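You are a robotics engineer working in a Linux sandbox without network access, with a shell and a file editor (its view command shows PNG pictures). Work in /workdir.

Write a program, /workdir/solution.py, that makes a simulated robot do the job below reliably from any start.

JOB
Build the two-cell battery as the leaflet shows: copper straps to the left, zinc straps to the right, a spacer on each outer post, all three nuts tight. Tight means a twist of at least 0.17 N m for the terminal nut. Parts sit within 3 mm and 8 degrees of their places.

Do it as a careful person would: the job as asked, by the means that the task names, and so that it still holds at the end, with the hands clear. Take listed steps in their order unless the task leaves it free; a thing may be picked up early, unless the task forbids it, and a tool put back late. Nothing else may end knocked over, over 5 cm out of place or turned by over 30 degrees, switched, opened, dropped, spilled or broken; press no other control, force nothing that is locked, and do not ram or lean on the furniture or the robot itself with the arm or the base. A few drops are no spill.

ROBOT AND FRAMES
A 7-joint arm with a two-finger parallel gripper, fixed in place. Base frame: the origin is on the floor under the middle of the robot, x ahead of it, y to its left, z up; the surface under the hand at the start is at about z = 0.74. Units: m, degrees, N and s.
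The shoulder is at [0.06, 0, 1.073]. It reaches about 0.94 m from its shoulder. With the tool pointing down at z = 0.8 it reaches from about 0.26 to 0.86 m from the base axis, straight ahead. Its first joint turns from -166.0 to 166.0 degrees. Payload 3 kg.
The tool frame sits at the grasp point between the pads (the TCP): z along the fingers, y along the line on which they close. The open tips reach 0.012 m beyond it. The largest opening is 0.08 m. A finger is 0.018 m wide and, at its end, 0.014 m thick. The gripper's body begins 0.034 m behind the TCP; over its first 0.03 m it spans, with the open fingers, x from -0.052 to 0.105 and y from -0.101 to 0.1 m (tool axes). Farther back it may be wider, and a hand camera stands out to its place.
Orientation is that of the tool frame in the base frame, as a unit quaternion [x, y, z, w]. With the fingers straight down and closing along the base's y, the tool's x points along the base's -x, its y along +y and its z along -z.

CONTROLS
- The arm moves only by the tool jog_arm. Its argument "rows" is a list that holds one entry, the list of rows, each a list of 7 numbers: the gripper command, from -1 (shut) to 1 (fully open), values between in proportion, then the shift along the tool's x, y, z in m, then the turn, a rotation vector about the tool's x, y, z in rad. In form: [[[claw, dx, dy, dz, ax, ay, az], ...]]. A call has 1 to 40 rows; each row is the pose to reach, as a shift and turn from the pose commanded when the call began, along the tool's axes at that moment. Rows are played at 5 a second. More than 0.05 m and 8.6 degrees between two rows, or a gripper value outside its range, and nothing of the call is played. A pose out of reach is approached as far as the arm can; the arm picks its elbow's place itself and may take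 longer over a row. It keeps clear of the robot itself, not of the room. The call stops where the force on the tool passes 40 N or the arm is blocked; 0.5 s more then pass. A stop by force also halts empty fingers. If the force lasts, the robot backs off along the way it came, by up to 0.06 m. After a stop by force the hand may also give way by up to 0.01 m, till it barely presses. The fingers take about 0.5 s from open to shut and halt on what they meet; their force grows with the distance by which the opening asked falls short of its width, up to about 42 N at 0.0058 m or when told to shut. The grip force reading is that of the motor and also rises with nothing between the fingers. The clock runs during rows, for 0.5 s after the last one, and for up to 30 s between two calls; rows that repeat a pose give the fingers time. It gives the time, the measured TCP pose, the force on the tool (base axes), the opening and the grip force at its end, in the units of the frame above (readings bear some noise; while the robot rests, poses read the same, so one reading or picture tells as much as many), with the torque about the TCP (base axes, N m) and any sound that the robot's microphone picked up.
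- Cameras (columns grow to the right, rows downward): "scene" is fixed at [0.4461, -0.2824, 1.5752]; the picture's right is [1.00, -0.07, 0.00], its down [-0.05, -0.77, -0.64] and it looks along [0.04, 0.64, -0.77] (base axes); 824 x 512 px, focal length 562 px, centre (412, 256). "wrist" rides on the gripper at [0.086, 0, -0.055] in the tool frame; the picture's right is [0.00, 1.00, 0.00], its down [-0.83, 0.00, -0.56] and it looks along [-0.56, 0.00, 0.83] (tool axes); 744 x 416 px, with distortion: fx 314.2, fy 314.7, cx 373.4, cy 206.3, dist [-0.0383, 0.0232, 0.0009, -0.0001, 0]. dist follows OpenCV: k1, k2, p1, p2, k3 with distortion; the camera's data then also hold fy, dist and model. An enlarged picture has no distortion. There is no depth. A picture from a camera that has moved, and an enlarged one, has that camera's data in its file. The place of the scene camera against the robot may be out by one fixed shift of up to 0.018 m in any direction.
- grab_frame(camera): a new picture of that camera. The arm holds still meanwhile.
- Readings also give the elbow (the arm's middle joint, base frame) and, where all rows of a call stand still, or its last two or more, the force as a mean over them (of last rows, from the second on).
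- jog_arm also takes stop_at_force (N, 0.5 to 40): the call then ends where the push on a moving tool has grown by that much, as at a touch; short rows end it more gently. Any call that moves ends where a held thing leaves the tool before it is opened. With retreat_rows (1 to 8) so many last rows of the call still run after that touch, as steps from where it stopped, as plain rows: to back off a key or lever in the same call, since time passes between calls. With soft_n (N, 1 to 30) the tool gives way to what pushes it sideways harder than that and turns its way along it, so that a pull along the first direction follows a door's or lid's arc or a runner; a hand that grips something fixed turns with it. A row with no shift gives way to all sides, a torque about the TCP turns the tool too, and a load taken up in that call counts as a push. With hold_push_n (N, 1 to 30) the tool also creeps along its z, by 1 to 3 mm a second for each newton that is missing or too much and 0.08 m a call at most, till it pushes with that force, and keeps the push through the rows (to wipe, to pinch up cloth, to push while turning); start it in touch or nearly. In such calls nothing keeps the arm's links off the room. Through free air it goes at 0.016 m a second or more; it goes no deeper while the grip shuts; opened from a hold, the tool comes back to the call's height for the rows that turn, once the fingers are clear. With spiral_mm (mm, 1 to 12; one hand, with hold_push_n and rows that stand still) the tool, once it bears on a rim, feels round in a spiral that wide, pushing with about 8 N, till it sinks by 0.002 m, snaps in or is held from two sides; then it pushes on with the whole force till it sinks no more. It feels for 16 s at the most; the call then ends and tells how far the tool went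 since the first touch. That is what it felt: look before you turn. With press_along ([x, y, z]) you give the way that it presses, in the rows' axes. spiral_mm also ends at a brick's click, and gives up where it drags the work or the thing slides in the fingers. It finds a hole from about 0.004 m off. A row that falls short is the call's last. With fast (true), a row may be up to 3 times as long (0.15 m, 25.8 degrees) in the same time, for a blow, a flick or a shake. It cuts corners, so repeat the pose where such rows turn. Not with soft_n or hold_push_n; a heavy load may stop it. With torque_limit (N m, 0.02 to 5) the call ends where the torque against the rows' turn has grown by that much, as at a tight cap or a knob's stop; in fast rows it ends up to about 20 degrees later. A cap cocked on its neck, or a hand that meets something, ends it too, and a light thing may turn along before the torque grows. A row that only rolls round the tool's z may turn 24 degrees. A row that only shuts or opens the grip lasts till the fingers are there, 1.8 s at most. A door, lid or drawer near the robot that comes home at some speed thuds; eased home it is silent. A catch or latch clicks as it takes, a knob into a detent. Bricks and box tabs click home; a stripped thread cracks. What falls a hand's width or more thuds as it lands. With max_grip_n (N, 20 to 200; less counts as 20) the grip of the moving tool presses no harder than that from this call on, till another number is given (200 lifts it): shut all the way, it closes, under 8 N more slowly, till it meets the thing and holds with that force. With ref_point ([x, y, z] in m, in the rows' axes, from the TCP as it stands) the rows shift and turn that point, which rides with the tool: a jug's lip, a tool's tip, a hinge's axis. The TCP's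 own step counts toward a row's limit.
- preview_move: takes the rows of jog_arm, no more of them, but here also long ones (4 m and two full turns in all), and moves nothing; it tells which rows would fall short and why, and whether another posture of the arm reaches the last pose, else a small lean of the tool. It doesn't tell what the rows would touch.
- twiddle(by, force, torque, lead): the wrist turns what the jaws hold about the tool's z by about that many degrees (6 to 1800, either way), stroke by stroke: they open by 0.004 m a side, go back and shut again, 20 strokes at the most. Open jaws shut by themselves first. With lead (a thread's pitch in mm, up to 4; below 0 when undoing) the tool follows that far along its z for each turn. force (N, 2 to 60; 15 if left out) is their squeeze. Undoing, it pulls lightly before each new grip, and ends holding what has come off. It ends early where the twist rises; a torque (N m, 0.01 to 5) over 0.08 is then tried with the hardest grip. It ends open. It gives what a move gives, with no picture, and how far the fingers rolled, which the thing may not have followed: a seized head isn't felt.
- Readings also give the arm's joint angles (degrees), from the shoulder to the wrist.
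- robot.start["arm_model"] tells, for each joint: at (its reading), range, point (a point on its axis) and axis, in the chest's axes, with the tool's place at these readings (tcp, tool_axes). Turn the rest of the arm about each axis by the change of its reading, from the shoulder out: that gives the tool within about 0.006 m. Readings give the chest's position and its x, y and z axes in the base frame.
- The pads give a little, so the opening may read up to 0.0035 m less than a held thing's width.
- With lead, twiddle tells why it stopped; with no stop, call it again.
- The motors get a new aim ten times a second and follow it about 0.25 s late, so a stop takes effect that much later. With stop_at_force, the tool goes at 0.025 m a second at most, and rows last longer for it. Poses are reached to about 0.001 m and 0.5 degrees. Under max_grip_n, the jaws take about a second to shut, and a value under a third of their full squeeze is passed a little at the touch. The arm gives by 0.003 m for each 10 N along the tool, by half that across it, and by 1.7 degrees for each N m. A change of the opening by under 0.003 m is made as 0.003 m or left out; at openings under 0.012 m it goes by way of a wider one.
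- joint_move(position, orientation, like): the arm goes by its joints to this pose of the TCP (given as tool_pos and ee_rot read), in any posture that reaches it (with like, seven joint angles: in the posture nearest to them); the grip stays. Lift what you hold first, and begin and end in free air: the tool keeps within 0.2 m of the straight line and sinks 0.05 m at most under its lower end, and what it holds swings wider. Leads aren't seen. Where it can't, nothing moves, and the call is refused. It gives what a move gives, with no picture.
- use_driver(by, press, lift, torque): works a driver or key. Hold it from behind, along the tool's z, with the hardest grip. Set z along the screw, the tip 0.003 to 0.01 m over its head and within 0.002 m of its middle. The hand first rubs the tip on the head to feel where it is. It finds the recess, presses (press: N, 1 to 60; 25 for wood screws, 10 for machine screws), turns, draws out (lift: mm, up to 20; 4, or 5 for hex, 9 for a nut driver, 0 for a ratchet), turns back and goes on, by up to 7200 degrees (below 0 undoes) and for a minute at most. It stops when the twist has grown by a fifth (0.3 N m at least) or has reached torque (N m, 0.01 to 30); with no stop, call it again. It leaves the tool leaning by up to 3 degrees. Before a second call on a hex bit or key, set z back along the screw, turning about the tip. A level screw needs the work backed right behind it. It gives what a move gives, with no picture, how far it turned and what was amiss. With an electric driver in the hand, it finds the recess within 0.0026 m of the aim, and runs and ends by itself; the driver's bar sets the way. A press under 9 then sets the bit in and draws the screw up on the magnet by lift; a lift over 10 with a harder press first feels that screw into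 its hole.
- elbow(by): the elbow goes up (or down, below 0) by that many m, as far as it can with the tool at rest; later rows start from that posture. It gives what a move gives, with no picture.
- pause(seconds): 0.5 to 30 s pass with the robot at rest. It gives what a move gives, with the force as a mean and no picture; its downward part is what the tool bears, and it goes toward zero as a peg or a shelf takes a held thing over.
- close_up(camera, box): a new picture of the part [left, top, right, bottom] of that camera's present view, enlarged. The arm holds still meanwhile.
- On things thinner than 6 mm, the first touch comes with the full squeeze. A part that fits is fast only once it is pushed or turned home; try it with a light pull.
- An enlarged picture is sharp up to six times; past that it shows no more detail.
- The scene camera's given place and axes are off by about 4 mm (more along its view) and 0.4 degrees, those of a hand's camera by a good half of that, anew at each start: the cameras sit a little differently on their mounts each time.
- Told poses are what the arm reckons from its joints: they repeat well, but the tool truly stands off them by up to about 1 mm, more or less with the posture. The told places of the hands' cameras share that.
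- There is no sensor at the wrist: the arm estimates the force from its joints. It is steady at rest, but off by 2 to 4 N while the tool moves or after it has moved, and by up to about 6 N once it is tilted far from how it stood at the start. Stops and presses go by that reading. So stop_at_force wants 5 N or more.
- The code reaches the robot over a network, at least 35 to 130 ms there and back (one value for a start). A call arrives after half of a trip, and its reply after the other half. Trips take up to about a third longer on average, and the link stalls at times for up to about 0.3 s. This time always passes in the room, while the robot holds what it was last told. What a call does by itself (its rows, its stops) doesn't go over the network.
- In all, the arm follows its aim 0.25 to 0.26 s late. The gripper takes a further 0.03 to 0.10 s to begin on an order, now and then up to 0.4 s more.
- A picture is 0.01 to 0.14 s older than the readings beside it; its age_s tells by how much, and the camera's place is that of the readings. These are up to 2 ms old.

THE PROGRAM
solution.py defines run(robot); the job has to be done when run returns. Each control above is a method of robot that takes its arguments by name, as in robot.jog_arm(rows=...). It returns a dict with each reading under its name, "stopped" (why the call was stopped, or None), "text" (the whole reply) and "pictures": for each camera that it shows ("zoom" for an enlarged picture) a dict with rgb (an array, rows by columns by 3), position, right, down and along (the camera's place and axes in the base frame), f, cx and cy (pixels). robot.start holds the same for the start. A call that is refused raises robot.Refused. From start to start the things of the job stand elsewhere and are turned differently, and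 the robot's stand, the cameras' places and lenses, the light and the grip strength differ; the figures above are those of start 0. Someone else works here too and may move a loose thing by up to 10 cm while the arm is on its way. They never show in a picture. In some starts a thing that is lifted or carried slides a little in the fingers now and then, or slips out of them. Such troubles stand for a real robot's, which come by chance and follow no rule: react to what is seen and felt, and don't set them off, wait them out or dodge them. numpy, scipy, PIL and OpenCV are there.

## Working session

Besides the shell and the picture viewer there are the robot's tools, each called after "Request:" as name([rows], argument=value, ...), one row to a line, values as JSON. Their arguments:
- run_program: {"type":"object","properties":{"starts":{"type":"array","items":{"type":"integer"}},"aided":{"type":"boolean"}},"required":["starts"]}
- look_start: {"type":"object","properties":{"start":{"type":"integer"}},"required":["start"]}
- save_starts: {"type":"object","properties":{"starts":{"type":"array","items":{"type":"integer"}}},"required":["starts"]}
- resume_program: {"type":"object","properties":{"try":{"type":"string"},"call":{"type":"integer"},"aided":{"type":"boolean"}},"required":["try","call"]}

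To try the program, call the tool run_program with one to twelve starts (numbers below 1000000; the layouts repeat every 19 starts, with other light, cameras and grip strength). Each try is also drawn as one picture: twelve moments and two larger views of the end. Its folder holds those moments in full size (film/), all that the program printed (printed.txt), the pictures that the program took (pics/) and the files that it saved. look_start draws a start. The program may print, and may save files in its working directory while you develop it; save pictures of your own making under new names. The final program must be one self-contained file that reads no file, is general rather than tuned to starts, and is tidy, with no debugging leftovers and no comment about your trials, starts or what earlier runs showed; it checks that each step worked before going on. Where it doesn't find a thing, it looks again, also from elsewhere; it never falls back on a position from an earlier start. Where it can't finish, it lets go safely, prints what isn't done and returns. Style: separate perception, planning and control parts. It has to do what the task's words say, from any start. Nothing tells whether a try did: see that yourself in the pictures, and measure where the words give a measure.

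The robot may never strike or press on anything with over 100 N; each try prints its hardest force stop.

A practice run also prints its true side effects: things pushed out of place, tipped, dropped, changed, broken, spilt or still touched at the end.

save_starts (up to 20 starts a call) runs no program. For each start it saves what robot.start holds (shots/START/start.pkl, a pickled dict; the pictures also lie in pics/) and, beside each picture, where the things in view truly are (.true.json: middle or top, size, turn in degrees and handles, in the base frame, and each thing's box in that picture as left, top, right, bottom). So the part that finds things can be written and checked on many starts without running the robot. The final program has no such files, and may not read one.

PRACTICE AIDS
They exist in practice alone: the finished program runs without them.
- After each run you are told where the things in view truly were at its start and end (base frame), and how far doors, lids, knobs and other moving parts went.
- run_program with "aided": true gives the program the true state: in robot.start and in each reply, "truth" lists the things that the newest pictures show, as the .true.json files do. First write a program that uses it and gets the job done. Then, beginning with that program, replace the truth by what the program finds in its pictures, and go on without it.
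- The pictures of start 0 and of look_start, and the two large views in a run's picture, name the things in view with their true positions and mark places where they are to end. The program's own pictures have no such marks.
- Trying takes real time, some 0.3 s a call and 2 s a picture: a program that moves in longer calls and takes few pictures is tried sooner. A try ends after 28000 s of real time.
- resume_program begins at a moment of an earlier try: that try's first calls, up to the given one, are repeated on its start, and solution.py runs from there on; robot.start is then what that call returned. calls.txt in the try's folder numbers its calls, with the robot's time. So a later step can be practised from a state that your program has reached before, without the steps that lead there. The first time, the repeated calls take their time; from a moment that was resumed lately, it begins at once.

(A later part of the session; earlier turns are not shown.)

```bash
cd /workdir; ls; ls dev dev/src; wc -l dev/src/*.py; cat dev/src/10_geometry.py dev/src/20_shapes.py dev/src/25_scene.py
```

```text
dev
pics
runs
shots
solution.py
start0
dev:
__pycache__
bias.py
bias2.py
build.py
cover.py
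dims.py
edit.py
geo.py
harness.py
lg.sh
lib.py
main.py
mont.py
nuts.py
refit.py
show.py
slips.py
solution_dev.py
src
src_v1
stub.py
sum.sh
tools.py

dev/src:
10_geometry.py
20_shapes.py
25_scene.py
30_vision.py
35_search.py
40_planning.py
45_grasps.py
50_arm.py
60_lookout.py
70_job.py
  102 dev/src/10_geometry.py
  267 dev/src/20_shapes.py
   72 dev/src/25_scene.py
  250 dev/src/30_vision.py
  260 dev/src/35_search.py
  136 dev/src/40_planning.py
  293 dev/src/45_grasps.py
  168 dev/src/50_arm.py
  166 dev/src/60_lookout.py
  228 dev/src/70_job.py
 1942 total
"""Builds the two-cell battery: jars, copper sleeves, pots, spacers, zinc rods, nuts.

Every thing is described by a few tubes and boxes. Perception matches the edges of
these shapes to pictures of the wrist camera, planning picks grasps and regrasps that
keep the hand clear of them, and control carries the moves out and checks each step.
Lengths are in metres, angles in degrees, poses are 4 x 4 matrices.
"""
import itertools
from contextlib import contextmanager, suppress
from dataclasses import dataclass, field, replace
from functools import cache, cached_property

import cv2
import numpy as np
from scipy.optimize import least_squares
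from scipy.spatial.transform import Rotation, Slerp

# ======================================================================================
# Geometry
# ======================================================================================

EX, EY, UP = np.eye(3)


def unit(v):
    return v / np.maximum(np.linalg.norm(v, axis=-1, keepdims=True), 1e-12)


def heading(angle):
    a = np.radians(angle)
    return np.stack([np.cos(a), np.sin(a), np.zeros_like(a)], axis=-1)


def bearing(v):
    return np.degrees(np.arctan2(v[..., 1], v[..., 0]))


def wrap(angle, middle=0.0):
    return (angle - middle + 180.0) % 360.0 - 180.0 + middle


def turn(axis, angle):
    """Rotation matrices about an axis, for one angle or an array of them."""
    return Rotation.from_rotvec(np.multiply.outer(np.radians(angle), axis)).as_matrix()


def pose(position=(0.0, 0.0, 0.0), rotation=np.eye(3)):
    position, rotation = np.asarray(position, float), np.asarray(rotation, float)
    T = np.zeros(np.broadcast_shapes(position.shape[:-1], rotation.shape[:-2]) + (4, 4))
    T[..., :3, :3], T[..., :3, 3], T[..., 3, 3] = rotation, position, 1.0
    return T


def invert(T):
    return np.linalg.inv(T)


def apply(T, points):
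    """Points (n, 3), or one point, carried by one pose or by a stack of poses."""
    points = np.asarray(points, T.dtype)
    if points.ndim == 1:
        return T[..., :3, :3] @ points + T[..., :3, 3]
    return points @ np.swapaxes(T[..., :3, :3], -1, -2) + T[..., None, :3, 3]


def shifted(T, offset):
    return pose(T[..., :3, 3] + offset, T[..., :3, :3])


def at_height(T, z):
    return shifted(T, UP * (z - T[2, 3]))


def midway(A, B):
    half = Rotation.from_matrix(A[:3, :3].T @ B[:3, :3]).as_rotvec() / 2
    return pose((A[:3, 3] + B[:3, 3]) / 2, A[:3, :3] @ Rotation.from_rotvec(half).as_matrix())


def separation(A, B):
    """Distance and angle between poses."""
    between = np.swapaxes(A[..., :3, :3], -1, -2) @ B[..., :3, :3]
    return (np.linalg.norm(A[..., :3, 3] - B[..., :3, 3], axis=-1),
            np.degrees(Rotation.from_matrix(between).magnitude()))


def lean(T):
    """Angle between the z axis of a pose and the upward direction."""
    return np.degrees(np.arccos(np.clip(T[..., 2, 2], -1.0, 1.0)))


def span(a, b):
    return np.linalg.norm((np.asarray(a) - b)[..., :2], axis=-1)


def grid(*axes):
    return np.stack(np.meshgrid(*axes, indexing="ij"), axis=-1).reshape(-1, len(axes))


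def steps(low, high, step):
    return np.linspace(low, high, int(np.ceil((high - low) / step - 1e-9)) + 1)


# ======================================================================================
# The shapes of the kit
# ======================================================================================

def slab(start, ray, low, high):
    """The stretch of each ray that lies between two bounds."""
    ray = np.where(np.abs(ray) < 1e-9, 1e-9, ray)
    a, b = (low - start) / ray, (high - start) / ray
    return np.minimum(a, b), np.maximum(a, b)


def shared(*stretches):
    """The length that stretches of rays have in common, from just past their start."""
    begins, ends = zip(*stretches)
    return np.maximum(np.min(ends, axis=0) - np.maximum(np.max(begins, axis=0), 3e-4), 0.0)


@dataclass
class Tube:
    """Upright tube, or a solid cylinder if it has no bore. A floor closes the bore.

    Bevel and sink are the chamfers of its outer and inner rims.
    """
    material: str
    radius: float
    low: float
    high: float
    bore: float = 0.0
    floor: float = 0.0
    x: float = 0.0
    bevel: float = 0.0
    sink: float = 0.0

    @property
    def middle(self):
        return np.array([self.x, 0.0, (self.low + self.high) / 2])

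    def distance(self, p):
        """Signed distance to the outer hull."""
        side = np.hypot(p[..., 0] - self.x, p[..., 1]) - self.radius
        end = np.maximum(self.low - p[..., 2], p[..., 2] - self.high)
        outside = np.hypot(np.maximum(side, 0), np.maximum(end, 0))
        return outside + np.minimum(np.maximum(side, end), 0)

    def blocks(self, start, ray):
        """Which rays of sight run through the wall."""
        if self.material == "glass":
            return np.zeros(len(start), bool)
        flat, way = start[:, :2] - [self.x, 0.0], ray[:, :2]
        speed = (way ** 2).sum(axis=1) + 1e-12
        nearest = -(flat * way).sum(axis=1) / speed
        gap = ((flat + way * nearest[:, None]) ** 2).sum(axis=1)
        outer, inner = (np.sqrt(np.maximum(r * r - gap, 0.0) / speed)
                        for r in (self.radius, self.bore))
        cut = max(self.bevel, self.sink)
        solid = slab(start[:, 2], ray[:, 2], self.low + cut, self.high - cut)
        hollow = slab(start[:, 2], ray[:, 2], self.low + max(cut, self.floor), self.high - cut)
        return (shared(solid, (nearest - outer, nearest + outer))
                - shared(hollow, (nearest - inner, nearest + inner))) > 3e-4

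    def ring(self, radius, z, count):
        out = heading(np.arange(count) * 360.0 / count)
        return out * radius + [self.x, 0.0, z], out

    def edges(self, step):
        """Rows of point, tangent and the normals of the two faces that meet there."""
        corners = []
        for z, up in ((self.high, 1), (self.low, -1)):
            rims = [(self.radius, self.bevel, 1)]
            if self.bore and (up > 0 or not self.floor):
                rims.append((self.bore, self.sink, -1))
            for radius, cut, side in rims:
                if cut:
                    corners.append((radius - side * cut, z, (0, up), (side, up)))
                    corners.append((radius, z - up * cut, (side, up), (side, 0)))
                else:
                    corners.append((radius, z, (0, up), (side, 0)))
        rows = []
        for radius, z, *normals in corners:
            p, out = self.ring(radius, z, max(10, int(6.3 * (radius + 0.006) / step)))
            faces = [unit(side * out + up * UP) for side, up in normals]
            rows.append(np.stack([p, np.cross(UP, out), *faces], axis=1))
        return np.concatenate(rows)

    def outline(self, eye, step):
        """The two lines along which the side is seen edge-on, for one eye or many."""
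        to_eye = (eye - [self.x, 0.0, 0.0]) * [1, 1, 0]
        far = np.maximum(np.linalg.norm(to_eye, axis=-1, keepdims=True), 1e-6)
        c = np.minimum(self.radius / far, 1.0)
        toward, across = to_eye / far * c, np.cross(UP, to_eye / far) * np.sqrt(1 - c * c)
        count = int((self.high - self.low) / step)
        z = self.low + (self.high - self.low) * (np.arange(count) + 0.5) / max(count, 1)
        axis = np.outer(z, UP) + [self.x, 0.0, 0.0]
        return np.concatenate([axis + self.radius * (toward + s * across)[..., None, :]
                               for s in (1, -1)], axis=-2)

    def core(self, step):
        """A few points inside the wall."""
        levels = np.clip(round((self.high - self.low) / step), 1, 5)
        heights = self.low + (self.high - self.low) * (np.arange(levels) + 0.5) / levels
        return np.concatenate([self.ring((self.radius + self.bore) / 2, z, 5)[0] for z in heights])

    def hull(self, step):
        rings = [(self.radius, z) for z in steps(self.low, self.high, step)]
        rings += itertools.product(steps(0.0, self.radius, step)[:-1], (self.low, self.high))
        return np.concatenate([self.ring(r, z, 1 + int(6.3 * r / step))[0] for r, z in rings])


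@dataclass
class Box:
    material: str
    low: tuple
    high: tuple

    @property
    def middle(self):
        return np.add(self.low, self.high) / 2

    def distance(self, p):
        q = np.maximum(np.subtract(self.low, p), np.subtract(p, self.high))
        return np.linalg.norm(np.maximum(q, 0), axis=-1) + np.minimum(q.max(axis=-1), 0)

    def blocks(self, start, ray):
        begins, ends = slab(start, ray, np.array(self.low), np.array(self.high))
        return shared(*zip(begins.T, ends.T)) > 3e-4

    def edges(self, step):
        rows, axes = [], np.eye(3)
        for a, sb, sc in itertools.product(range(3), (-1, 1), (-1, 1)):
            b, c = (a + 1) % 3, (a + 2) % 3
            count = int((self.high[a] - self.low[a]) / step)
            for k in range(count):
                p = np.where(sb * axes[b] + sc * axes[c] > 0, self.high, self.low)
                p[a] += (self.high[a] - self.low[a]) * (k + 0.5) / count
                rows.append([p, axes[a], sb * axes[b], sc * axes[c]])
        return np.array(rows).reshape(-1, 4, 3)

    def outline(self, eye, step):
        return np.zeros(eye.shape[:-1] + (0, 3))

    def core(self, step):
        size = np.subtract(self.high, self.low)
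        counts = np.clip(np.round(size / min(step, size.max() / 4)), 1, 4)
        return self.low + size * grid(*[(np.arange(n) + 0.5) / n for n in counts])

    def hull(self, step):
        p = grid(*[steps(a, b, step) for a, b in zip(self.low, self.high)])
        return p[self.distance(p) > -1e-6]


@dataclass(eq=False)
class Shape:
    """A rigid thing: origin under its axis, z up, x toward its strap if it has one.

    The first piece is the body. Fine edges are sampled at the given step. Mark is the
    index of the piece whose colour is the easiest to spot.
    """
    name: str
    pieces: list
    step: float
    lug: Tube = None
    mark: int = 0

    @property
    def body(self):
        return self.pieces[0]

    @property
    def middle(self):
        return self.body.middle

    @cached_property
    def hull(self):
        return np.concatenate([piece.hull(4 * self.step) for piece in self.pieces])

    @cached_property
    def skin(self):
        return np.concatenate([piece.hull(0.0025) for piece in self.pieces]).astype(np.float32)

    @cached_property
    def size(self):
        return np.linalg.norm(self.hull - self.middle, axis=1).max()

    @cached_property
    def fine_edges(self):
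        return self.edges(self.step)

    @cached_property
    def coarse_edges(self):
        return self.edges(4 * self.step)

    @cached_property
    def cores(self):
        """For each material, points that lie within it."""
        materials = dict.fromkeys(piece.material for piece in self.pieces)
        return {m: np.concatenate([p.core(12 * self.step) for p in self.pieces if p.material == m])
                for m in materials}

    @property
    def round(self):
        return isinstance(self.body, Tube) and not self.lug

    def edges(self, step):
        """The edges of all pieces, but for those that are buried in another piece."""
        rows = []
        for piece in self.pieces:
            edges = piece.edges(step)
            beside = edges[:, 0] + 3e-4 * (edges[:, 2] + edges[:, 3])
            gaps = [other.distance(beside) for other in self.pieces if other is not piece]
            rows.append(edges[np.min(gaps + [np.ones(len(edges))], axis=0) > 0])
        return np.concatenate(rows)

    def blocks(self, start, ray):
        return np.any([piece.blocks(start, ray) for piece in self.pieces], axis=0)

    def distance(self, p):
        return np.min([piece.distance(p) for piece in self.pieces], axis=0)


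def lug_at(top):
    return Tube("brass", 0.009, top - 0.004, top, bore=0.00347, sink=0.0007, x=STRAP_REACH)


TABLE_Z = 0.74
POST_PITCH, STRAP_REACH = 0.100, 0.050
THREAD, THREAD_LEAD = 0.006, 0.001
BASE_TOP, SEAT_TOP, FLANGE_TOP, STUD_TOP = 0.012, 0.0226, 0.102, 0.121

SLEEVE_LUG, ROD_LUG = lug_at(0.090), lug_at(0.090)
JAR = Shape("jar", [Tube("glass", 0.0294, 0.0, 0.058, bore=0.0275, floor=0.004)], 0.002)
SLEEVE = Shape("copper sleeve", [
    Tube("copper", 0.0245, 0.0, 0.070, bore=0.0237),
    Box("copper", (0.0227, -0.006, 0.070), (0.0243, 0.006, 0.0888)),
    Box("copper", (0.0227, -0.006, 0.0872), (0.0420, 0.006, 0.0888)),
    SLEEVE_LUG], 0.0015, lug=SLEEVE_LUG)
POT = Shape("porous pot", [Tube("clay", 0.017, 0.0, 0.082, bore=0.0139, floor=0.004)], 0.0015)
ROD = Shape("zinc rod", [
    Tube("steel", 0.007, 0.0, 0.105, bevel=0.001),
    Box("steel", (0.006, -0.005, 0.087), (0.042, 0.005, 0.089)),
    ROD_LUG], 0.0012, lug=ROD_LUG, mark=2)
SPACER = Shape("spacer", [Tube("steel", 0.01005, 0.0, 0.004, bore=0.00347, sink=0.0007)], 0.0008)
NUT = Shape("nut", [
    Tube("brass", 0.01156, 0.004, 0.014, bore=0.0033, bevel=0.001),
    Tube("brass", 0.008, 0.0, 0.004, bore=0.0033)], 0.0008)

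PARTS = (JAR, SLEEVE, POT, ROD, SPACER, NUT)

POST_PIECES = [Tube("brass", 0.010, FLANGE_TOP - 0.005, FLANGE_TOP),
               Tube("brass", 0.003, FLANGE_TOP, STUD_TOP, bevel=0.001),
               Tube("black", 0.009, BASE_TOP, FLANGE_TOP - 0.005)]
POST = Shape("post", POST_PIECES, 0.0008)
BASE = Shape("base", [
    Box("dark wood", (-0.1446, -0.0496, 0.0), (0.1446, 0.0496, BASE_TOP)),
    Box("red", (-0.118, -0.045, BASE_TOP), (-0.082, -0.027, BASE_TOP + 0.0002)),
    *[Tube("black", 0.036, BASE_TOP, SEAT_TOP, bore=0.032, x=x) for x in (-0.05, 0.05)],
    *[Tube(t.material, t.radius, t.low, t.high, x=x * POST_PITCH, bevel=t.bevel)
      for t in POST_PIECES for x in (-1, 0, 1)]], 0.002)
BOARD = Shape("parts board", [
    Box("wood", (-0.125, -0.024, 0.0), (0.125, 0.024, 0.008)),
    *[Box("pedestal", (x - 0.005, -0.020, 0.008), (x + 0.005, 0.020, 0.016))
      for x in (0.05, 0.10)]], 0.003)
BLOCK = Shape("rod block", [Box("wood", (-0.05, -0.05, 0.0), (0.05, 0.05, 0.04))], 0.003)
SOCKET_FLOOR = 0.005
LEAFLET = Shape("leaflet", [Box("print", (0.0, -0.21, 0.0), (0.001, 0.21, 0.326))], 0.005)
LEAFLET_LEAN = 35.6


# ======================================================================================
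# What is known of the scene
# ======================================================================================

@dataclass(eq=False)
class Thing:
    shape: Shape
    pose: np.ndarray
    settled: bool = False


@dataclass
class Scene:
    """The table's origin is the middle of its near edge, and its x points away.

    Sockets are the poses in the block from which rods have been drawn.
    """
    table: np.ndarray
    table_size: np.ndarray
    things: list = field(default_factory=list)
    sockets: list = field(default_factory=list)

    def all(self, shape):
        return [thing for thing in self.things if thing.shape is shape]

    def besides(self, *left_out):
        return [(t.shape, t.pose) for t in self.things if t not in left_out]


class Ground:
    """Height map of the table and what stands on it, widened by several margins.

    Whatever clears the map can also be lifted straight up. Beyond the table there may
    be walls, except on the robot's side.
    """
    CELL = 0.002
    MARGINS = np.array([0.002, 0.004, 0.008, 0.014, 0.022], np.float32)

    def __init__(self, scene, without=()):
        self.frame = invert(scene.table @ pose((-0.2, -0.7, 0.0)))
        heights = np.full((int(1.2 / self.CELL), int(1.4 / self.CELL)), 2.0, np.float32)
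        self.shape = heights.shape
        depth, half = scene.table_size / [1, 2]
        heights[:round((0.2 + depth) / self.CELL),
                round((0.7 - half) / self.CELL):round((0.7 + half) / self.CELL)] = TABLE_Z
        heights[:round(0.17 / self.CELL)] = TABLE_Z
        for thing in scene.things:
            if thing not in without:
                points = apply(thing.pose, thing.shape.skin)
                np.maximum.at(heights.ravel(), self.cells(points), points[:, 2])
        discs = [cv2.getStructuringElement(cv2.MORPH_ELLIPSE, (2 * round(m / self.CELL) + 1,) * 2)
                 for m in self.MARGINS]
        self.maps = np.stack([cv2.dilate(heights, disc).ravel() for disc in discs], axis=1)

    def cells(self, points):
        frame = self.frame.astype(points.dtype)
        xy = (points[..., :2] @ frame[:2, :2].T + frame[:2, 3]) / self.CELL
        row, column = (np.clip(xy[..., k].astype(np.int32), 0, self.shape[k] - 1) for k in (0, 1))
        return row * self.shape[1] + column

    def height(self, points, level=0):
        return self.maps[self.cells(points), level]

    def headroom(self, T, points):
        """For each pose and margin, the least height of the points over the map."""
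        room = [np.zeros((0, len(self.MARGINS)))]
        for first in range(0, len(T), 128):
            placed = apply(T[first:first + 128].astype(np.float32), points)
            room.append((placed[..., 2:] - self.maps[self.cells(placed)]).min(axis=1))
        return np.concatenate(room)
```

```bash
cd /workdir; cat dev/src/40_planning.py
```

```text
# ======================================================================================
# Planning: reach, clearance, routes, places to look from
# ======================================================================================

SHOULDER = np.array([0.06, 0.0, 1.073])
ARM_STRETCH, WRIST_OFFSET, WRIST_TO_TOOL = 0.719, 0.088, 0.207
ROLL_MIDDLE, ROLL_RANGE = 45.0, 154.0
MOST_TILT = 56.0
WIDEST = 0.08
PAD_HALF, PAD_BACK, PAD_TIP = 0.009, -0.008, 0.012
CAMERA_MOUNT = pose((0.086, 0.0, -0.055), turn(EY, -34.2) @ turn(UP, 90.0))
FIELD_OF_VIEW = np.array([1.1, 0.62])
CARRY_Z = TABLE_Z + 0.14
BACK_OFF = 0.055

HAND = [Box("hand", (-0.022, -0.102, -0.060), (0.022, 0.102, -0.034)),
        Box("hand", (-0.031, -0.102, -0.105), (0.031, 0.102, -0.060)),
        Box("hand", (-0.052, -0.018, -0.090), (-0.022, 0.018, -0.044)),
        Box("hand", (0.070, -0.017, -0.110), (0.107, 0.017, -0.048)),
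        Box("hand", (0.022, -0.017, -0.110), (0.070, 0.017, -0.075))]
WRIST = Tube("hand", 0.058, -0.26, -0.105)
HAND_POINTS = np.concatenate([box.hull(0.011) for box in HAND] + [WRIST.hull(0.02)])


def fingers(shut, wide):
    """Boxes that hold the fingers at all openings from shut to wide."""
    boxes = []
    for half, inner, outer, back, front in ((PAD_HALF, 0.0, 0.0145, PAD_BACK, PAD_TIP),
                                            (0.0100, 0.004, 0.022, -0.020, PAD_BACK),
                                            (0.0110, 0.006, 0.028, -0.036, -0.020)):
        near, far = shut / 2 + inner, wide / 2 + outer
        boxes += [Box("hand", (-half, near, back), (half, far, front)),
                  Box("hand", (-half, -far, back), (half, -near, front))]
    return boxes


@cache
def finger_points(shut, wide, step):
    return np.concatenate([box.hull(step) for box in fingers(shut, wide)])


def hand_rotation(yaw, pitch=0.0):
    """Fingers down, camera looking along yaw; pitch swings the fingers that way too."""
    return turn(UP, yaw) @ turn(EY, -np.asarray(pitch, float)) @ np.diag([-1.0, 1.0, -1.0])


def azimuth(point):
    return bearing(point - SHOULDER)


def backed_off(T, distance=BACK_OFF):
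    return T @ pose((0.0, 0.0, -distance))


def swing_and_yaw(T):
    """The hand's swing away from straight down, and its yaw within the wrist's range."""
    z = T[..., :3, 2]
    swing = unit(np.cross(z, UP)) * np.arccos(np.clip(-z[..., 2:], -1.0, 1.0))
    level = Rotation.from_rotvec(-swing).as_matrix() @ T[..., :3, :3]
    return swing, wrap(bearing(-level[..., 0]), azimuth(T[..., :3, 3]) + ROLL_MIDDLE)


def posture_cost(T, steady=False):
    """How awkward a stack of tool poses is for the arm; infinite if out of reach.

    Where the hand has to be steady, its tilt counts double.
    """
    z, place = T[:, :3, 2], T[:, :3, 3]
    flange = place - WRIST_TO_TOOL * z - SHOULDER
    axial = (flange * z).sum(axis=1)
    radial = np.linalg.norm(flange - axial[:, None] * z, axis=1)
    spare = ARM_STRETCH - np.hypot(axial, radial - WRIST_OFFSET)
    roll = np.abs(swing_and_yaw(T)[1] - azimuth(place) - ROLL_MIDDLE)
    tilt = 180.0 - lean(T)
    cost = ((1 + steady) * (tilt / 35.0) ** 2 + 2.0 * np.maximum(1.0 - spare / 0.02, 0.0) ** 2
            + 0.2 * (roll / ROLL_RANGE) ** 2 + np.maximum(roll - 135.0, 0.0) / 15.0)
    cramped = (span(place, SHOULDER) < 0.25) | ((span(flange, 0.0) < 0.33) & (tilt > 35.0))
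    barred = cramped | (spare < 0.002) | (roll > ROLL_RANGE) | (tilt > MOST_TILT)
    return np.where(barred, np.inf, cost)


def crowding(T, ground, shut, wide):
    """How tight it is for the hand at a stack of poses; infinite if it would hit."""
    tips = finger_points(shut, wide, 0.005)
    tight_tips = ground.headroom(T, tips) < [0.0002, 0.001, 0.0015, 0.0015, 0.0015]
    tight_body = ground.headroom(T, HAND_POINTS) < [0.0, 0.002, 0.005, 0.009, 0.014]
    cost = tight_tips @ [0.0, 1.0, 0.3, 0.1, 0.0] + tight_body @ [0.0, 0.0, 1.0, 0.4, 0.15]
    return np.where(tight_tips[:, 0] | tight_body[:, 1], np.inf, cost)


def blend(start, goal, shares, turns):
    """Poses between two, with separate progress for the place and for the rotation."""
    (swing0, yaw0), (swing1, yaw1) = swing_and_yaw(start), swing_and_yaw(goal)
    swing = Rotation.from_rotvec(swing0 + np.outer(turns, swing1 - swing0)).as_matrix()
    place = start[:3, 3] + np.outer(shares, goal[:3, 3] - start[:3, 3])
    return pose(place, swing @ hand_rotation(yaw0 + turns * (yaw1 - yaw0)))


def route(start, goal, scene, ground, load=np.zeros((0, 3))):
    """Legs that go up, across and down, clear of all things. None if there is no way."""
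    points = np.concatenate([HAND_POINTS, finger_points(0.0, WIDEST, 0.01), load])
    s = np.linspace(0.0, 1.0, 61)
    detour = apply(scene.table, (0.15, 0.0, 0.0)) - (start[:3, 3] + goal[:3, 3]) / 2
    ways = []
    turning = (0.0, 1.0), (0.0, 0.5), (0.5, 1.0), (0.3, 0.7)
    for bow, (begin, end) in itertools.product((0.0, 0.5, 1.0), turning):
        path = blend(start, goal, s, np.clip((s - begin) / (end - begin), 0.0, 1.0))
        path = shifted(path, bow * np.outer(np.sin(np.pi * s), detour * [1, 1, 0]))
        over_parts = CARRY_Z - apply(path, points)[..., 2].min(axis=1)
        room = ground.headroom(path, points)
        over_ground = 0.012 - np.where(room[:, 2] < -0.5, room[:, 1], room[:, 2])
        need = path[:, 2, 3] + np.maximum(over_parts, over_ground)
        need = np.minimum(np.maximum.accumulate(need), np.maximum.accumulate(need[::-1])[::-1])
        path[:, 2, 3] = np.maximum(need, path[:, 2, 3])
        if path[:, 2, 3].max() < 1.35 and np.isfinite(posture_cost(path[3:-3])).all():
            ways.append((path[:, 2, 3].max() + 0.05 * bow, len(ways), path))
            if over_ground.max() < over_parts.max() + 0.02:
                break
    if not ways:
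        return None
    path = min(ways)[2]
    return [np.array([start, path[0]]), path, np.array([path[-1], goal])]


def vantage(point, distance, ground, yaw=None, slant=15.0):
    """A free tool pose from which the camera looks at the point, near that yaw and slant."""
    yaw = azimuth(point) if yaw is None else yaw
    turns, slants = grid(np.arange(-180.0, 180.0, 15.0), np.arange(0.0, 61.0, 7.5)).T
    eye = hand_rotation(yaw + turns, slants - 34.2) @ CAMERA_MOUNT[:3, :3]
    T = pose(point - distance * eye[..., 2], eye) @ invert(CAMERA_MOUNT)
    cost = 0.3 * posture_cost(T) + np.abs(turns) / 40.0 + np.abs(slants - slant) / 10.0
    points = np.concatenate([HAND_POINTS, finger_points(0.0, WIDEST, 0.01)])
    cost[ground.headroom(T, points)[:, -1] < 0.02] = np.inf
    return T[cost.argmin()] if np.isfinite(cost.min()) else None
```

```bash
cd /workdir; cat dev/src/45_grasps.py
```

```text
# ======================================================================================
# Planning: where the parts belong, and how to hold them
# ======================================================================================

@dataclass
class Seat:
    """A part's place in the base's frame.

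    Post is the x of the stud that it goes over, early how far above its place it is let go,
    and depth how far it goes down from where the stud or hole begins.
    """
    name: str
    shape: Shape
    pose: np.ndarray
    post: float = None
    early: float = 0.0
    depth: float = 0.0

    def __post_init__(self):
        if self.post is not None:
            lug = self.shape.lug
            self.depth = STUD_TOP - self.pose[2, 3] - self.early - (lug.low if lug else 0.0)


SOCKET = Seat("hole in the block", ROD, pose(), depth=BLOCK.body.high[2] - SOCKET_FLOOR)


def leaflet_steps():
    """The seats, in the leaflet's order. A nut's seat is the start of its thread."""
    cells = (("left", -POST_PITCH / 2), ("right", POST_PITCH / 2))
    posts = (("left", -POST_PITCH), ("middle", 0.0), ("right", POST_PITCH))
    floor, layer = BASE_TOP + JAR.body.floor, SPACER.body.high

    def in_cells(shape, z, strap=0):
        return [Seat(f"{side} {shape.name}", shape, pose((x, 0.0, z), turn(UP, 90.0 - 90.0 * strap)),
                     x + strap * STRAP_REACH if strap else None) for side, x in cells]

    def on_posts(shape, heights, early=0.0):
        return [Seat(f"{side} {shape.name}", shape, pose((x, 0.0, FLANGE_TOP + z)), x, early)
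                for (side, x), z in zip(posts, heights) if z is not None]

    return [*in_cells(JAR, BASE_TOP), *in_cells(SLEEVE, floor, strap=-1), *in_cells(POT, floor),
            *on_posts(SPACER, (layer, None, 0.0), early=0.004),
            *in_cells(ROD, floor + POT.body.floor, strap=1),
            *on_posts(NUT, [2 * layer + THREAD] * 3)]


FINGER_GAP = 0.005
TURNS = pose(rotation=turn(UP, np.arange(0.0, 360.0, 15.0)))
DETOUR_COST = 6.0


@dataclass
class Transfer:
    """Takes a part to a target pose, on a seat or not. Grip is the tool's pose on the part."""
    part: Thing
    grip: np.ndarray = None
    target: np.ndarray = None
    cost: float = np.inf
    seat: Seat = None


def openings(shape):
    """The jaws' opening on the part, and just clear of it."""
    return 2 * shape.body.radius, min(2 * (shape.body.radius + FINGER_GAP), WIDEST)


@cache
def grips(shape):
    """Tool poses that hold a part across its body, and their costs, the best first."""
    body, tilts = shape.body, np.r_[10, 20, 30, 38, 45, 52, 60, 90, 128, 135, 142, 160]
    pitch, depth, offset = grid(np.r_[0, tilts, -tilts, 180],
                                np.array([3.5, 5.5, 8, 10.5, 13, 18, 26, 36, 48]) / 1000,
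                                np.array([0, 3, -3, 6, -6, 8.5, -8.5]) / 1000).T
    sin, cos = np.abs(heading(90.0 - pitch)[:, :2].T)
    inset = depth - PAD_HALF * sin - (PAD_TIP - PAD_BACK) / 2 * cos
    z = np.where(np.abs(pitch) <= 90, body.high - inset, body.low + inset)
    tools = backed_off(pose(np.column_stack([offset, 0 * z, z]), hand_rotation(0.0, pitch)),
                       (PAD_TIP + PAD_BACK) / 2)
    line = apply(invert(tools), grid([-0.0012, 0.0012], [0.0], steps(body.low, body.high, 0.0005)))
    on_pad = (np.abs(line[..., 0]) < PAD_HALF) & (line[..., 2] > PAD_BACK) & (
        line[..., 2] < PAD_TIP - 0.001)
    height = body.high - body.low
    held = on_pad.reshape(len(tools), 2, -1).mean(axis=2).min(axis=1) * height / min(height, 0.017)
    cost = (6.0 * np.maximum(1.0 - held, 0.0) ** 2 + 80.0 * np.abs(offset) + 10.0 * depth
            + 0.4 * (pitch % 180 != 0))
    return [(tools[k], cost[k]) for k in np.argsort(cost) if held[k] > 0.35]


def fouls_hand(shape, tools):
    """Which of a stack of grips have some of the part in the way of the hand."""
    shut, wide = openings(shape)
    points = apply(invert(tools), shape.hull)
    in_way = np.zeros(points.shape[:2], bool)
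    for box in HAND + fingers(shut + 0.0025, wide):
        beside = (points[..., :2] < np.subtract(box.low[:2], 0.001)) | (
            points[..., :2] > np.add(box.high[:2], 0.001))
        in_way |= ~beside.any(axis=2) & (points[..., 2] < box.high[2] + 0.0005)
    return in_way.any(axis=1)


def blindness(shape, tools):
    """The cost of a stack of grips from which the camera sees little of the part's lug."""
    marks = np.concatenate([shape.lug.ring(radius, z, 6)[0] for radius, z in (
        (shape.lug.radius, shape.lug.high), (0.003, shape.lug.low - 0.012))])
    in_hand, eye = apply(invert(tools), marks), CAMERA_MOUNT[:3, 3]
    seen = apply(invert(CAMERA_MOUNT), in_hand)
    hidden = (np.abs(seen[..., :2]) > seen[..., 2:] * FIELD_OF_VIEW).any(axis=2)
    points = in_hand.reshape(-1, 3)
    for box in fingers(*[openings(shape)[0]] * 2):
        hidden |= box.blocks(points, unit(eye - points)).reshape(hidden.shape)
    askew = wrap(bearing(apply(tools, eye)))
    return np.where(hidden.mean(axis=1) > 0.5, np.inf, 5.0 * hidden.mean(axis=1) + (askew / 90) ** 2)


def hand_cost(tools, shape, ground, cost):
    """Adds how tight it is to come to a stack of tool poses and to leave them."""
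    cost = cost.copy()
    for distance, weight in ((0.0, 1.0), (0.02, 0.2), (BACK_OFF, 0.2)):
        open_ = np.isfinite(cost)
        if open_.any():
            back = backed_off(tools[open_], distance)
            cost[open_] += weight * crowding(back, ground, *openings(shape))
    return cost


def levelled(T):
    """The turn about a part's axis after which its y axis is level."""
    return pose(rotation=turn(UP, bearing(T[2, :3]) if lean(T) > 5 else 0.0))


def plan_transfer(part, targets, ground, costs=0.0, threaded=False):
    """The best way to take a part to one of the targets, which may have costs of their own.

    A round part may end turned about its axis. A lug to be threaded has to be in sight.
    """
    shape, best = part.shape, Transfer(part)
    turns = levelled(part.pose) @ TURNS
    for grip, flaw in grips(shape):
        if flaw >= best.cost:
            break
        holds = turns @ grip
        take = flaw + posture_cost(part.pose @ holds)
        holds, take = holds[take < best.cost], take[take < best.cost]
        if not len(holds):
            continue
        kinds = grip[None] if shape.round else holds
        ends = targets @ kinds[:, None]
        put = costs + posture_cost(ends.reshape(-1, 4, 4), steady=True).reshape(len(kinds), -1)
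        take[take + put.min(axis=1) >= best.cost] = np.inf
        if np.isinf(take).all():
            continue
        take += np.where(fouls_hand(shape, kinds), np.inf, 0.0)
        take += blindness(shape, holds) if threaded else 0.0
        take = hand_cost(part.pose @ holds, shape, ground, take)
        put[(take.min() if shape.round else take[:, None]) + put >= best.cost] = np.inf
        total = take[:, None] + hand_cost(ends, shape, ground, put)
        k, j = np.unravel_index(total.argmin(), total.shape)
        if total[k, j] < best.cost:
            target = ends[0 if shape.round else k, j] @ invert(holds[k])
            best = Transfer(part, holds[k], target, total[k, j])
    return best


def free_spot(scene, ground):
    """The most open place on the table that is within easy reach."""
    depth, half = scene.table_size / [1, 2]
    spots = apply(scene.table, grid(steps(0.09, depth - 0.15, 0.02),
                                    steps(0.15 - half, half - 0.15, 0.02), [TABLE_Z]))
    radii = np.arange(0.0, 0.15, 0.01)
    around = (heading(np.arange(0.0, 360.0, 10.0))[:, None] * radii[:, None])
    heights = ground.height(spots[:, None, None] + around, level=2) - TABLE_Z
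    room = np.where(heights > 0.002, radii + 0.5 * np.maximum(0.06 - heights, 0.0), 0.15)
    room = np.where((heights[..., :5] > 0.002).any(axis=(1, 2)), -1.0, room.min(axis=(1, 2)))
    return spots[np.argmax(room - np.maximum(np.abs(span(spots, SHOULDER) - 0.55) - 0.1, 0.0))]


def resting_on(spot, shape, stances):
    """Poses of a part that is set down on a spot in some stances, turned any way."""
    hull = shape.hull @ np.swapaxes(stances, 1, 2)
    foot = np.column_stack([(stances @ shape.middle)[:, :2], hull[..., 2].min(axis=1)])
    return (pose(spot) @ TURNS @ pose(-foot, stances)[:, None]).reshape(-1, 4, 4)


def raising_cost(shape, places, ground):
    """How hard it would be to stand a part up from each of the places where it lies."""
    top, yaw = apply(places, shape.body.high * UP) + 0.012 * UP, bearing(places[:, :3, 2])
    tools = pose(top, hand_rotation(yaw, -45.0)), pose(top, hand_rotation(yaw + 180.0, 45.0))
    return np.min([hand_cost(T, shape, ground, posture_cost(T)) for T in tools], axis=0)


def parking_places(shape, spot, scene, ground):
    """Poses in which a part can be left for later, and what that costs later on.

    A rod stands safely only in a hole of its block.
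    """
    lying = resting_on(spot, shape, lying_stances(shape))
    if shape is ROD:
        standing = (np.reshape(scene.sockets, (-1, 1, 4, 4)) @ TURNS).reshape(-1, 4, 4)
        points = shape.hull[shape.hull[:, 2] > SOCKET.depth + 0.005]
    else:
        standing, points = resting_on(spot, shape, turn(EY, [0.0, 12.0, -12.0])), shape.hull
    places = np.r_[standing, lying]
    costs = np.r_[lean(standing) / 3.0, 2 * DETOUR_COST + raising_cost(shape, lying, ground)]
    room = np.r_[ground.headroom(standing, points), ground.headroom(lying, shape.hull)][:, 2]
    return places, np.where(room < -0.001, np.inf, costs + DETOUR_COST)


def plan_parking(part, scene, ground):
    """The best way to set a part down in the open, unless it rests there like that already."""
    spot = free_spot(scene, ground)
    places, costs = parking_places(part.shape, spot, scene, ground)
    if span(apply(part.pose, part.shape.middle), spot) < 0.03:
        costs[lean(places) > lean(part.pose) - 45.0] = np.inf
    usable = np.isfinite(costs)
    return plan_transfer(part, places[usable], ground, costs[usable]) if usable.any() else Transfer(part)


def plan_set_down(load, scene):
    """Where a part can be set down as the hand holds it now, with the least fall."""
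    ground = Ground(scene)
    places, costs = parking_places(load.shape, free_spot(scene, ground), scene, ground)
    tools = places @ invert(load.pose)
    hand = np.r_[HAND_POINTS, finger_points(*openings(load.shape), 0.005)]
    fall = np.maximum(-ground.headroom(tools, hand)[:, 1], 0.0)
    best = np.argmin(posture_cost(tools) + np.minimum(costs, 50.0) + 500.0 * fall)
    return shifted(places[best], fall[best] * UP)


def plan_part(part, seat, base, scene):
    """The best way to take a part to a seat, or to a place from where that is easier."""
    ground, target = Ground(scene, [part]), shifted(base @ seat.pose, seat.early * UP)
    threaded = part.shape.lug is not None
    direct = plan_transfer(part, target[None] if threaded else target @ TURNS, ground, 0.0, threaded)
    direct.seat = seat
    if direct.cost < DETOUR_COST + 2.0:
        return direct
    return min(direct, plan_parking(part, scene, ground), key=lambda transfer: transfer.cost)


def hinders(thing, transfer, scene):
    """Whether a thing is in the way of the hand or the part, at either end of a transfer."""
    ground, shape = Ground(replace(scene, things=[thing])), transfer.part.shape
    places = np.array([transfer.part.pose, transfer.target])
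    depth = -ground.headroom(places, shape.skin)[:, 1]
    return bool(np.isinf(hand_cost(places @ transfer.grip, shape, ground, np.zeros(2))).any()
                or ((depth > 0.003) & (depth < 1.0)).any())


def plan_step(seat, base, scene):
    """The next transfer toward filling a seat, or None if there is none.

    A part that lies on the base goes first, and so does any other that is in the way.
    """
    loose = [thing for thing in scene.things if thing.shape in PARTS and not thing.settled]
    fixed = [thing for thing in scene.things if thing not in loose]
    for things in (scene.things, fixed):
        options = [plan_part(part, seat, base, replace(scene, things=things))
                   for part in loose if part.shape is seat.shape]
        options = [option for option in options if np.isfinite(option.cost)]
        for option in sorted(options, key=lambda o: (not on_base(o.part, base), o.cost)):
            for thing in loose:
                if thing is not option.part and hinders(thing, option, scene):
                    clearing = plan_parking(thing, scene, Ground(scene, [thing]))
                    if np.isfinite(clearing.cost):
                        return clearing
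            if things is not fixed:
                return option
    return None


def plan_twiddle(foot):
    """The upright grip on a nut on its stud, with the wrist wound back for long strokes."""
    return pose(foot + (NUT.body.high + PAD_TIP - 0.009) * UP,
                hand_rotation(azimuth(foot) + ROLL_MIDDLE + ROLL_RANGE / 2))


def on_base(part, base):
    return bool((BASE.body.distance(apply(invert(base) @ part.pose, part.shape.hull) * [1, 1, 0])
                 < 0.001).any())


def sits(part, seat, base):
    """Whether a part is on its seat, well within what the job allows."""
    off = invert(base @ seat.pose) @ part.pose
    play = part.shape.lug is None and seat.post is not None
    aside = span(apply(off, [np.zeros(3), 2 * part.shape.middle]), 0.0).max()
    low = -THREAD if part.shape is NUT else 0.0
    yaw = bearing(off[:3, 0]) if part.shape.lug else 0.0
    return bool(aside < (0.003 if play else 0.0023) and low - 0.003 < off[2, 3] < 0.003
                and lean(off) < 6.0 and abs(yaw) < 5.0)
```

```bash
cd /workdir; cat dev/src/70_job.py
```

```text
# ======================================================================================
# Control: the job
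# ======================================================================================

TRIES = 12
SNUG, TIGHT = 0.15, 0.19


class Builder:
    """Fills the seats one after another, and checks each before it goes on."""

    def __init__(self, robot):
        self.arm = Arm(robot)
        self.lookout = Lookout(self.arm)
        self.todo = leaflet_steps()
        self.doubts = []

    @property
    def scene(self):
        return self.lookout.scene

    @property
    def base(self):
        return self.lookout.base.pose

    def build(self):
        self.lookout.survey()
        while self.todo:
            self.persist(self.todo[0])
            self.todo.pop(0)

    def persist(self, seat):
        """Works on a seat till it is filled, and recovers from setbacks."""
        for _ in range(TRIES):
            try:
                if self.fill(seat):
                    return
            except Setback as setback:
                print(f"{seat.name}: {setback}")
                place = self.arm.tool[:3, 3]
                if not self.free_hand():
                    self.lookout.look_around(place, Thing(seat.shape, self.base @ seat.pose))
        raise Stuck(f"the {seat.name} did not work out")

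    def fill(self, seat):
        """Brings a part to the seat, or on its way there. Tells whether the step is done."""
        transfer, direct = self.choose(seat)
        part = transfer.part
        as_planned = self.approach(transfer)
        if not sits(part, seat, self.base):
            if not as_planned:
                return False
            self.pick(transfer)
            if not direct:
                self.set_down(transfer.target)
                return False
            part = self.put(transfer.target, seat)
            self.lookout.inspect(part)
        part.settled = sits(part, seat, self.base) and (
            seat.shape is not NUT or self.tighten(part, seat))
        return part.settled

    def choose(self, seat):
        """The easiest transfer for a seat, and whether it goes straight there.

        A part that lies on the base is in the way, so it goes first.
        """
        target = shifted(self.base @ seat.pose, seat.early * UP)
        options = []
        for part in [thing for thing in self.scene.all(seat.shape) if not thing.settled]:
            ground = Ground(self.scene, [part])
            options.append((plan_seating(part, target, ground), True))
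            if options[-1][0].cost > (1e6 if part.regrasped else DETOUR_COST):
                options.append((plan_regrasp(part, self.scene, ground), False))
        options = [option for option in options if np.isfinite(option[0].cost)]
        if not options:
            raise Setback("there is none that the hand can get at")
        return min(options, key=lambda option: (not on_base(option[0].part, self.base),
                                                option[0].cost))

    def approach(self, transfer):
        """Takes a close look at the part. Tells whether the plan for it still holds."""
        planned = transfer.part.pose @ transfer.grip
        self.arm.opening = WIDEST
        self.lookout.travel(backed_off(planned))
        self.lookout.inspect(transfer.part)
        distance, angle = separation(planned, transfer.part.pose @ transfer.grip)
        return distance < 0.005 and angle < 8.0

    def pick(self, transfer):
        arm, part = self.arm, transfer.part
        grasp = part.pose @ transfer.grip
        across, arm.opening = openings(part.shape)
        arm.play(np.array([backed_off(grasp)] * 3))
        if arm.feel(grasp):
            raise Setback("the hand met something on its way to the part")
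        arm.shut(GRIP if part.shape.body.bore > 0.01 else FIRM_GRIP)
        if abs(arm.width - across) > 0.004:
            raise Setback("the fingers missed the part")
        self.scene.things.remove(part)
        arm.load = Thing(part.shape, invert(transfer.grip))

    def carry_over(self, target):
        """Brings the held part over a target. Gives how far it is above it."""
        lift = CARRY_Z - apply(target, self.arm.load.shape.hull)[:, 2].min()
        self.lookout.travel(self.arm.holding(target, lift))
        return lift

    def put(self, target, seat):
        """Carries the held part to its seat and lets go of it there."""
        arm = self.arm
        lift = self.carry_over(target)
        for _ in range(3):
            self.lookout.inspect_load()
            arm.hover(arm.holding(target, lift))
            if seat.post is not None:
                self.thread(target, self.base @ pose(seat.post * EX))
            elif not arm.feel(arm.holding(target, 0.014)):
                arm.hover(arm.holding(target, 0.014))
                arm.creep(arm.holding(target))
            if arm.has_lowered(target):
                return self.release(shifted(target, -seat.early * UP))
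            arm.move(at_height(arm.aim, arm.holding(target, lift)[2, 3]), stride=0.01)
        raise Setback("the part does not go down")

    def thread(self, target, post):
        """Lowers the held part with its hole over the stud, as far as it will go."""
        arm, lug = self.arm, self.arm.load.shape.lug
        level = apply(post, STUD_TOP * UP)[2] - target[2, 3] - (lug.low if lug else 0.0)
        if arm.feel(arm.holding(target, level + 0.016)):
            return
        target = shifted(target, self.lookout.inspect_load(post))
        arm.hover(arm.holding(target, level + 0.003))
        if arm.creep(arm.holding(target)) and not arm.has_lowered(target):
            arm.grope()

    def set_down(self, target):
        """Puts the held part on the table, by touch."""
        arm = self.arm
        lift = self.carry_over(target)
        with suppress(Setback):
            self.lookout.inspect_load()
        arm.hover(arm.holding(target, lift))
        if not arm.feel(arm.holding(target, 0.006)):
            arm.hover(arm.holding(target, 0.006))
            arm.creep(arm.holding(target, -0.006))
        part = self.release(target)
        part.regrasped = True
        self.lookout.inspect(part)

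    def release(self, place):
        arm, part = self.arm, Thing(self.arm.load.shape, place)
        self.scene.things.append(part)
        arm.open(openings(part.shape)[1])
        arm.feel(backed_off(arm.aim, 0.03))
        arm.opening = WIDEST
        arm.move(backed_off(arm.aim, BACK_OFF - 0.03))
        return part

    def run_down(self, nut, home):
        """Runs a nut down its stud. Tells whether it has come down on the straps."""
        for _ in range(4):
            with self.hand_at(nut, home):
                snug = self.arm.twiddle(1800.0, SNUG)
            if nut.pose[2, 3] - home[2] < (0.002 if snug else 0.001):
                return True
        return False

    def tighten(self, nut, seat):
        """Runs a nut down, wrenches it and tries its twist. Tells whether it is home."""
        home = apply(self.base @ seat.pose, -THREAD * UP)
        if not self.run_down(nut, home):
            return False
        for _ in range(3):
            with self.hand_at(nut, home):
                self.arm.wrench()
                tight = self.arm.twiddle(720.0, TIGHT)
            if tight:
                return True
        self.doubts.append(f"the {seat.name} could not be felt to be tight")
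        return True

    @contextmanager
    def hand_at(self, nut, home):
        """Has the open fingers round a nut on its stud; then draws back and looks at the nut."""
        arm, grasp = self.arm, plan_twiddle(np.r_[home[:2], nut.pose[2, 3]])
        arm.opening = openings(NUT)[1]
        self.lookout.travel(backed_off(grasp, 0.03))
        if arm.feel(grasp):
            raise Setback("the hand met something on its way to the nut")
        wrist = arm.wrist
        yield
        nut.pose = shifted(nut.pose, (arm.tool - grasp)[2, 3] * UP)
        arm.feel(backed_off(arm.aim, 0.03))
        arm.wind_to(wrist)
        self.lookout.inspect(nut)

    def free_hand(self):
        """Sets down what the hand holds and draws back. Tells whether a part was set down."""
        arm = self.arm
        with suppress(Setback):
            if arm.load:
                self.set_down(plan_set_down(arm.load, self.scene))
                return True
        with suppress(Setback):
            if arm.load:
                arm.feel(at_height(arm.aim, TABLE_Z))
        arm.open(min(arm.width + 2 * FINGER_GAP, WIDEST))
        arm.feel(backed_off(arm.aim, 0.03))
        return False

    def withdraw(self):
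        if self.scene:
            self.free_hand()
            self.arm.move(at_height(self.arm.aim, max(self.arm.aim[2, 3], TABLE_Z + 0.25)))


def run(robot):
    builder = Builder(robot)
    try:
        builder.build()
    except (Stuck, robot.Refused) as trouble:
        print(f"Stopped: {trouble}")
    builder.withdraw()
    if builder.todo or builder.doubts:
        print("Not done:", ", ".join(builder.doubts + [seat.name for seat in builder.todo]))
    else:
        print("The battery is built and its three nuts are tight.")
```

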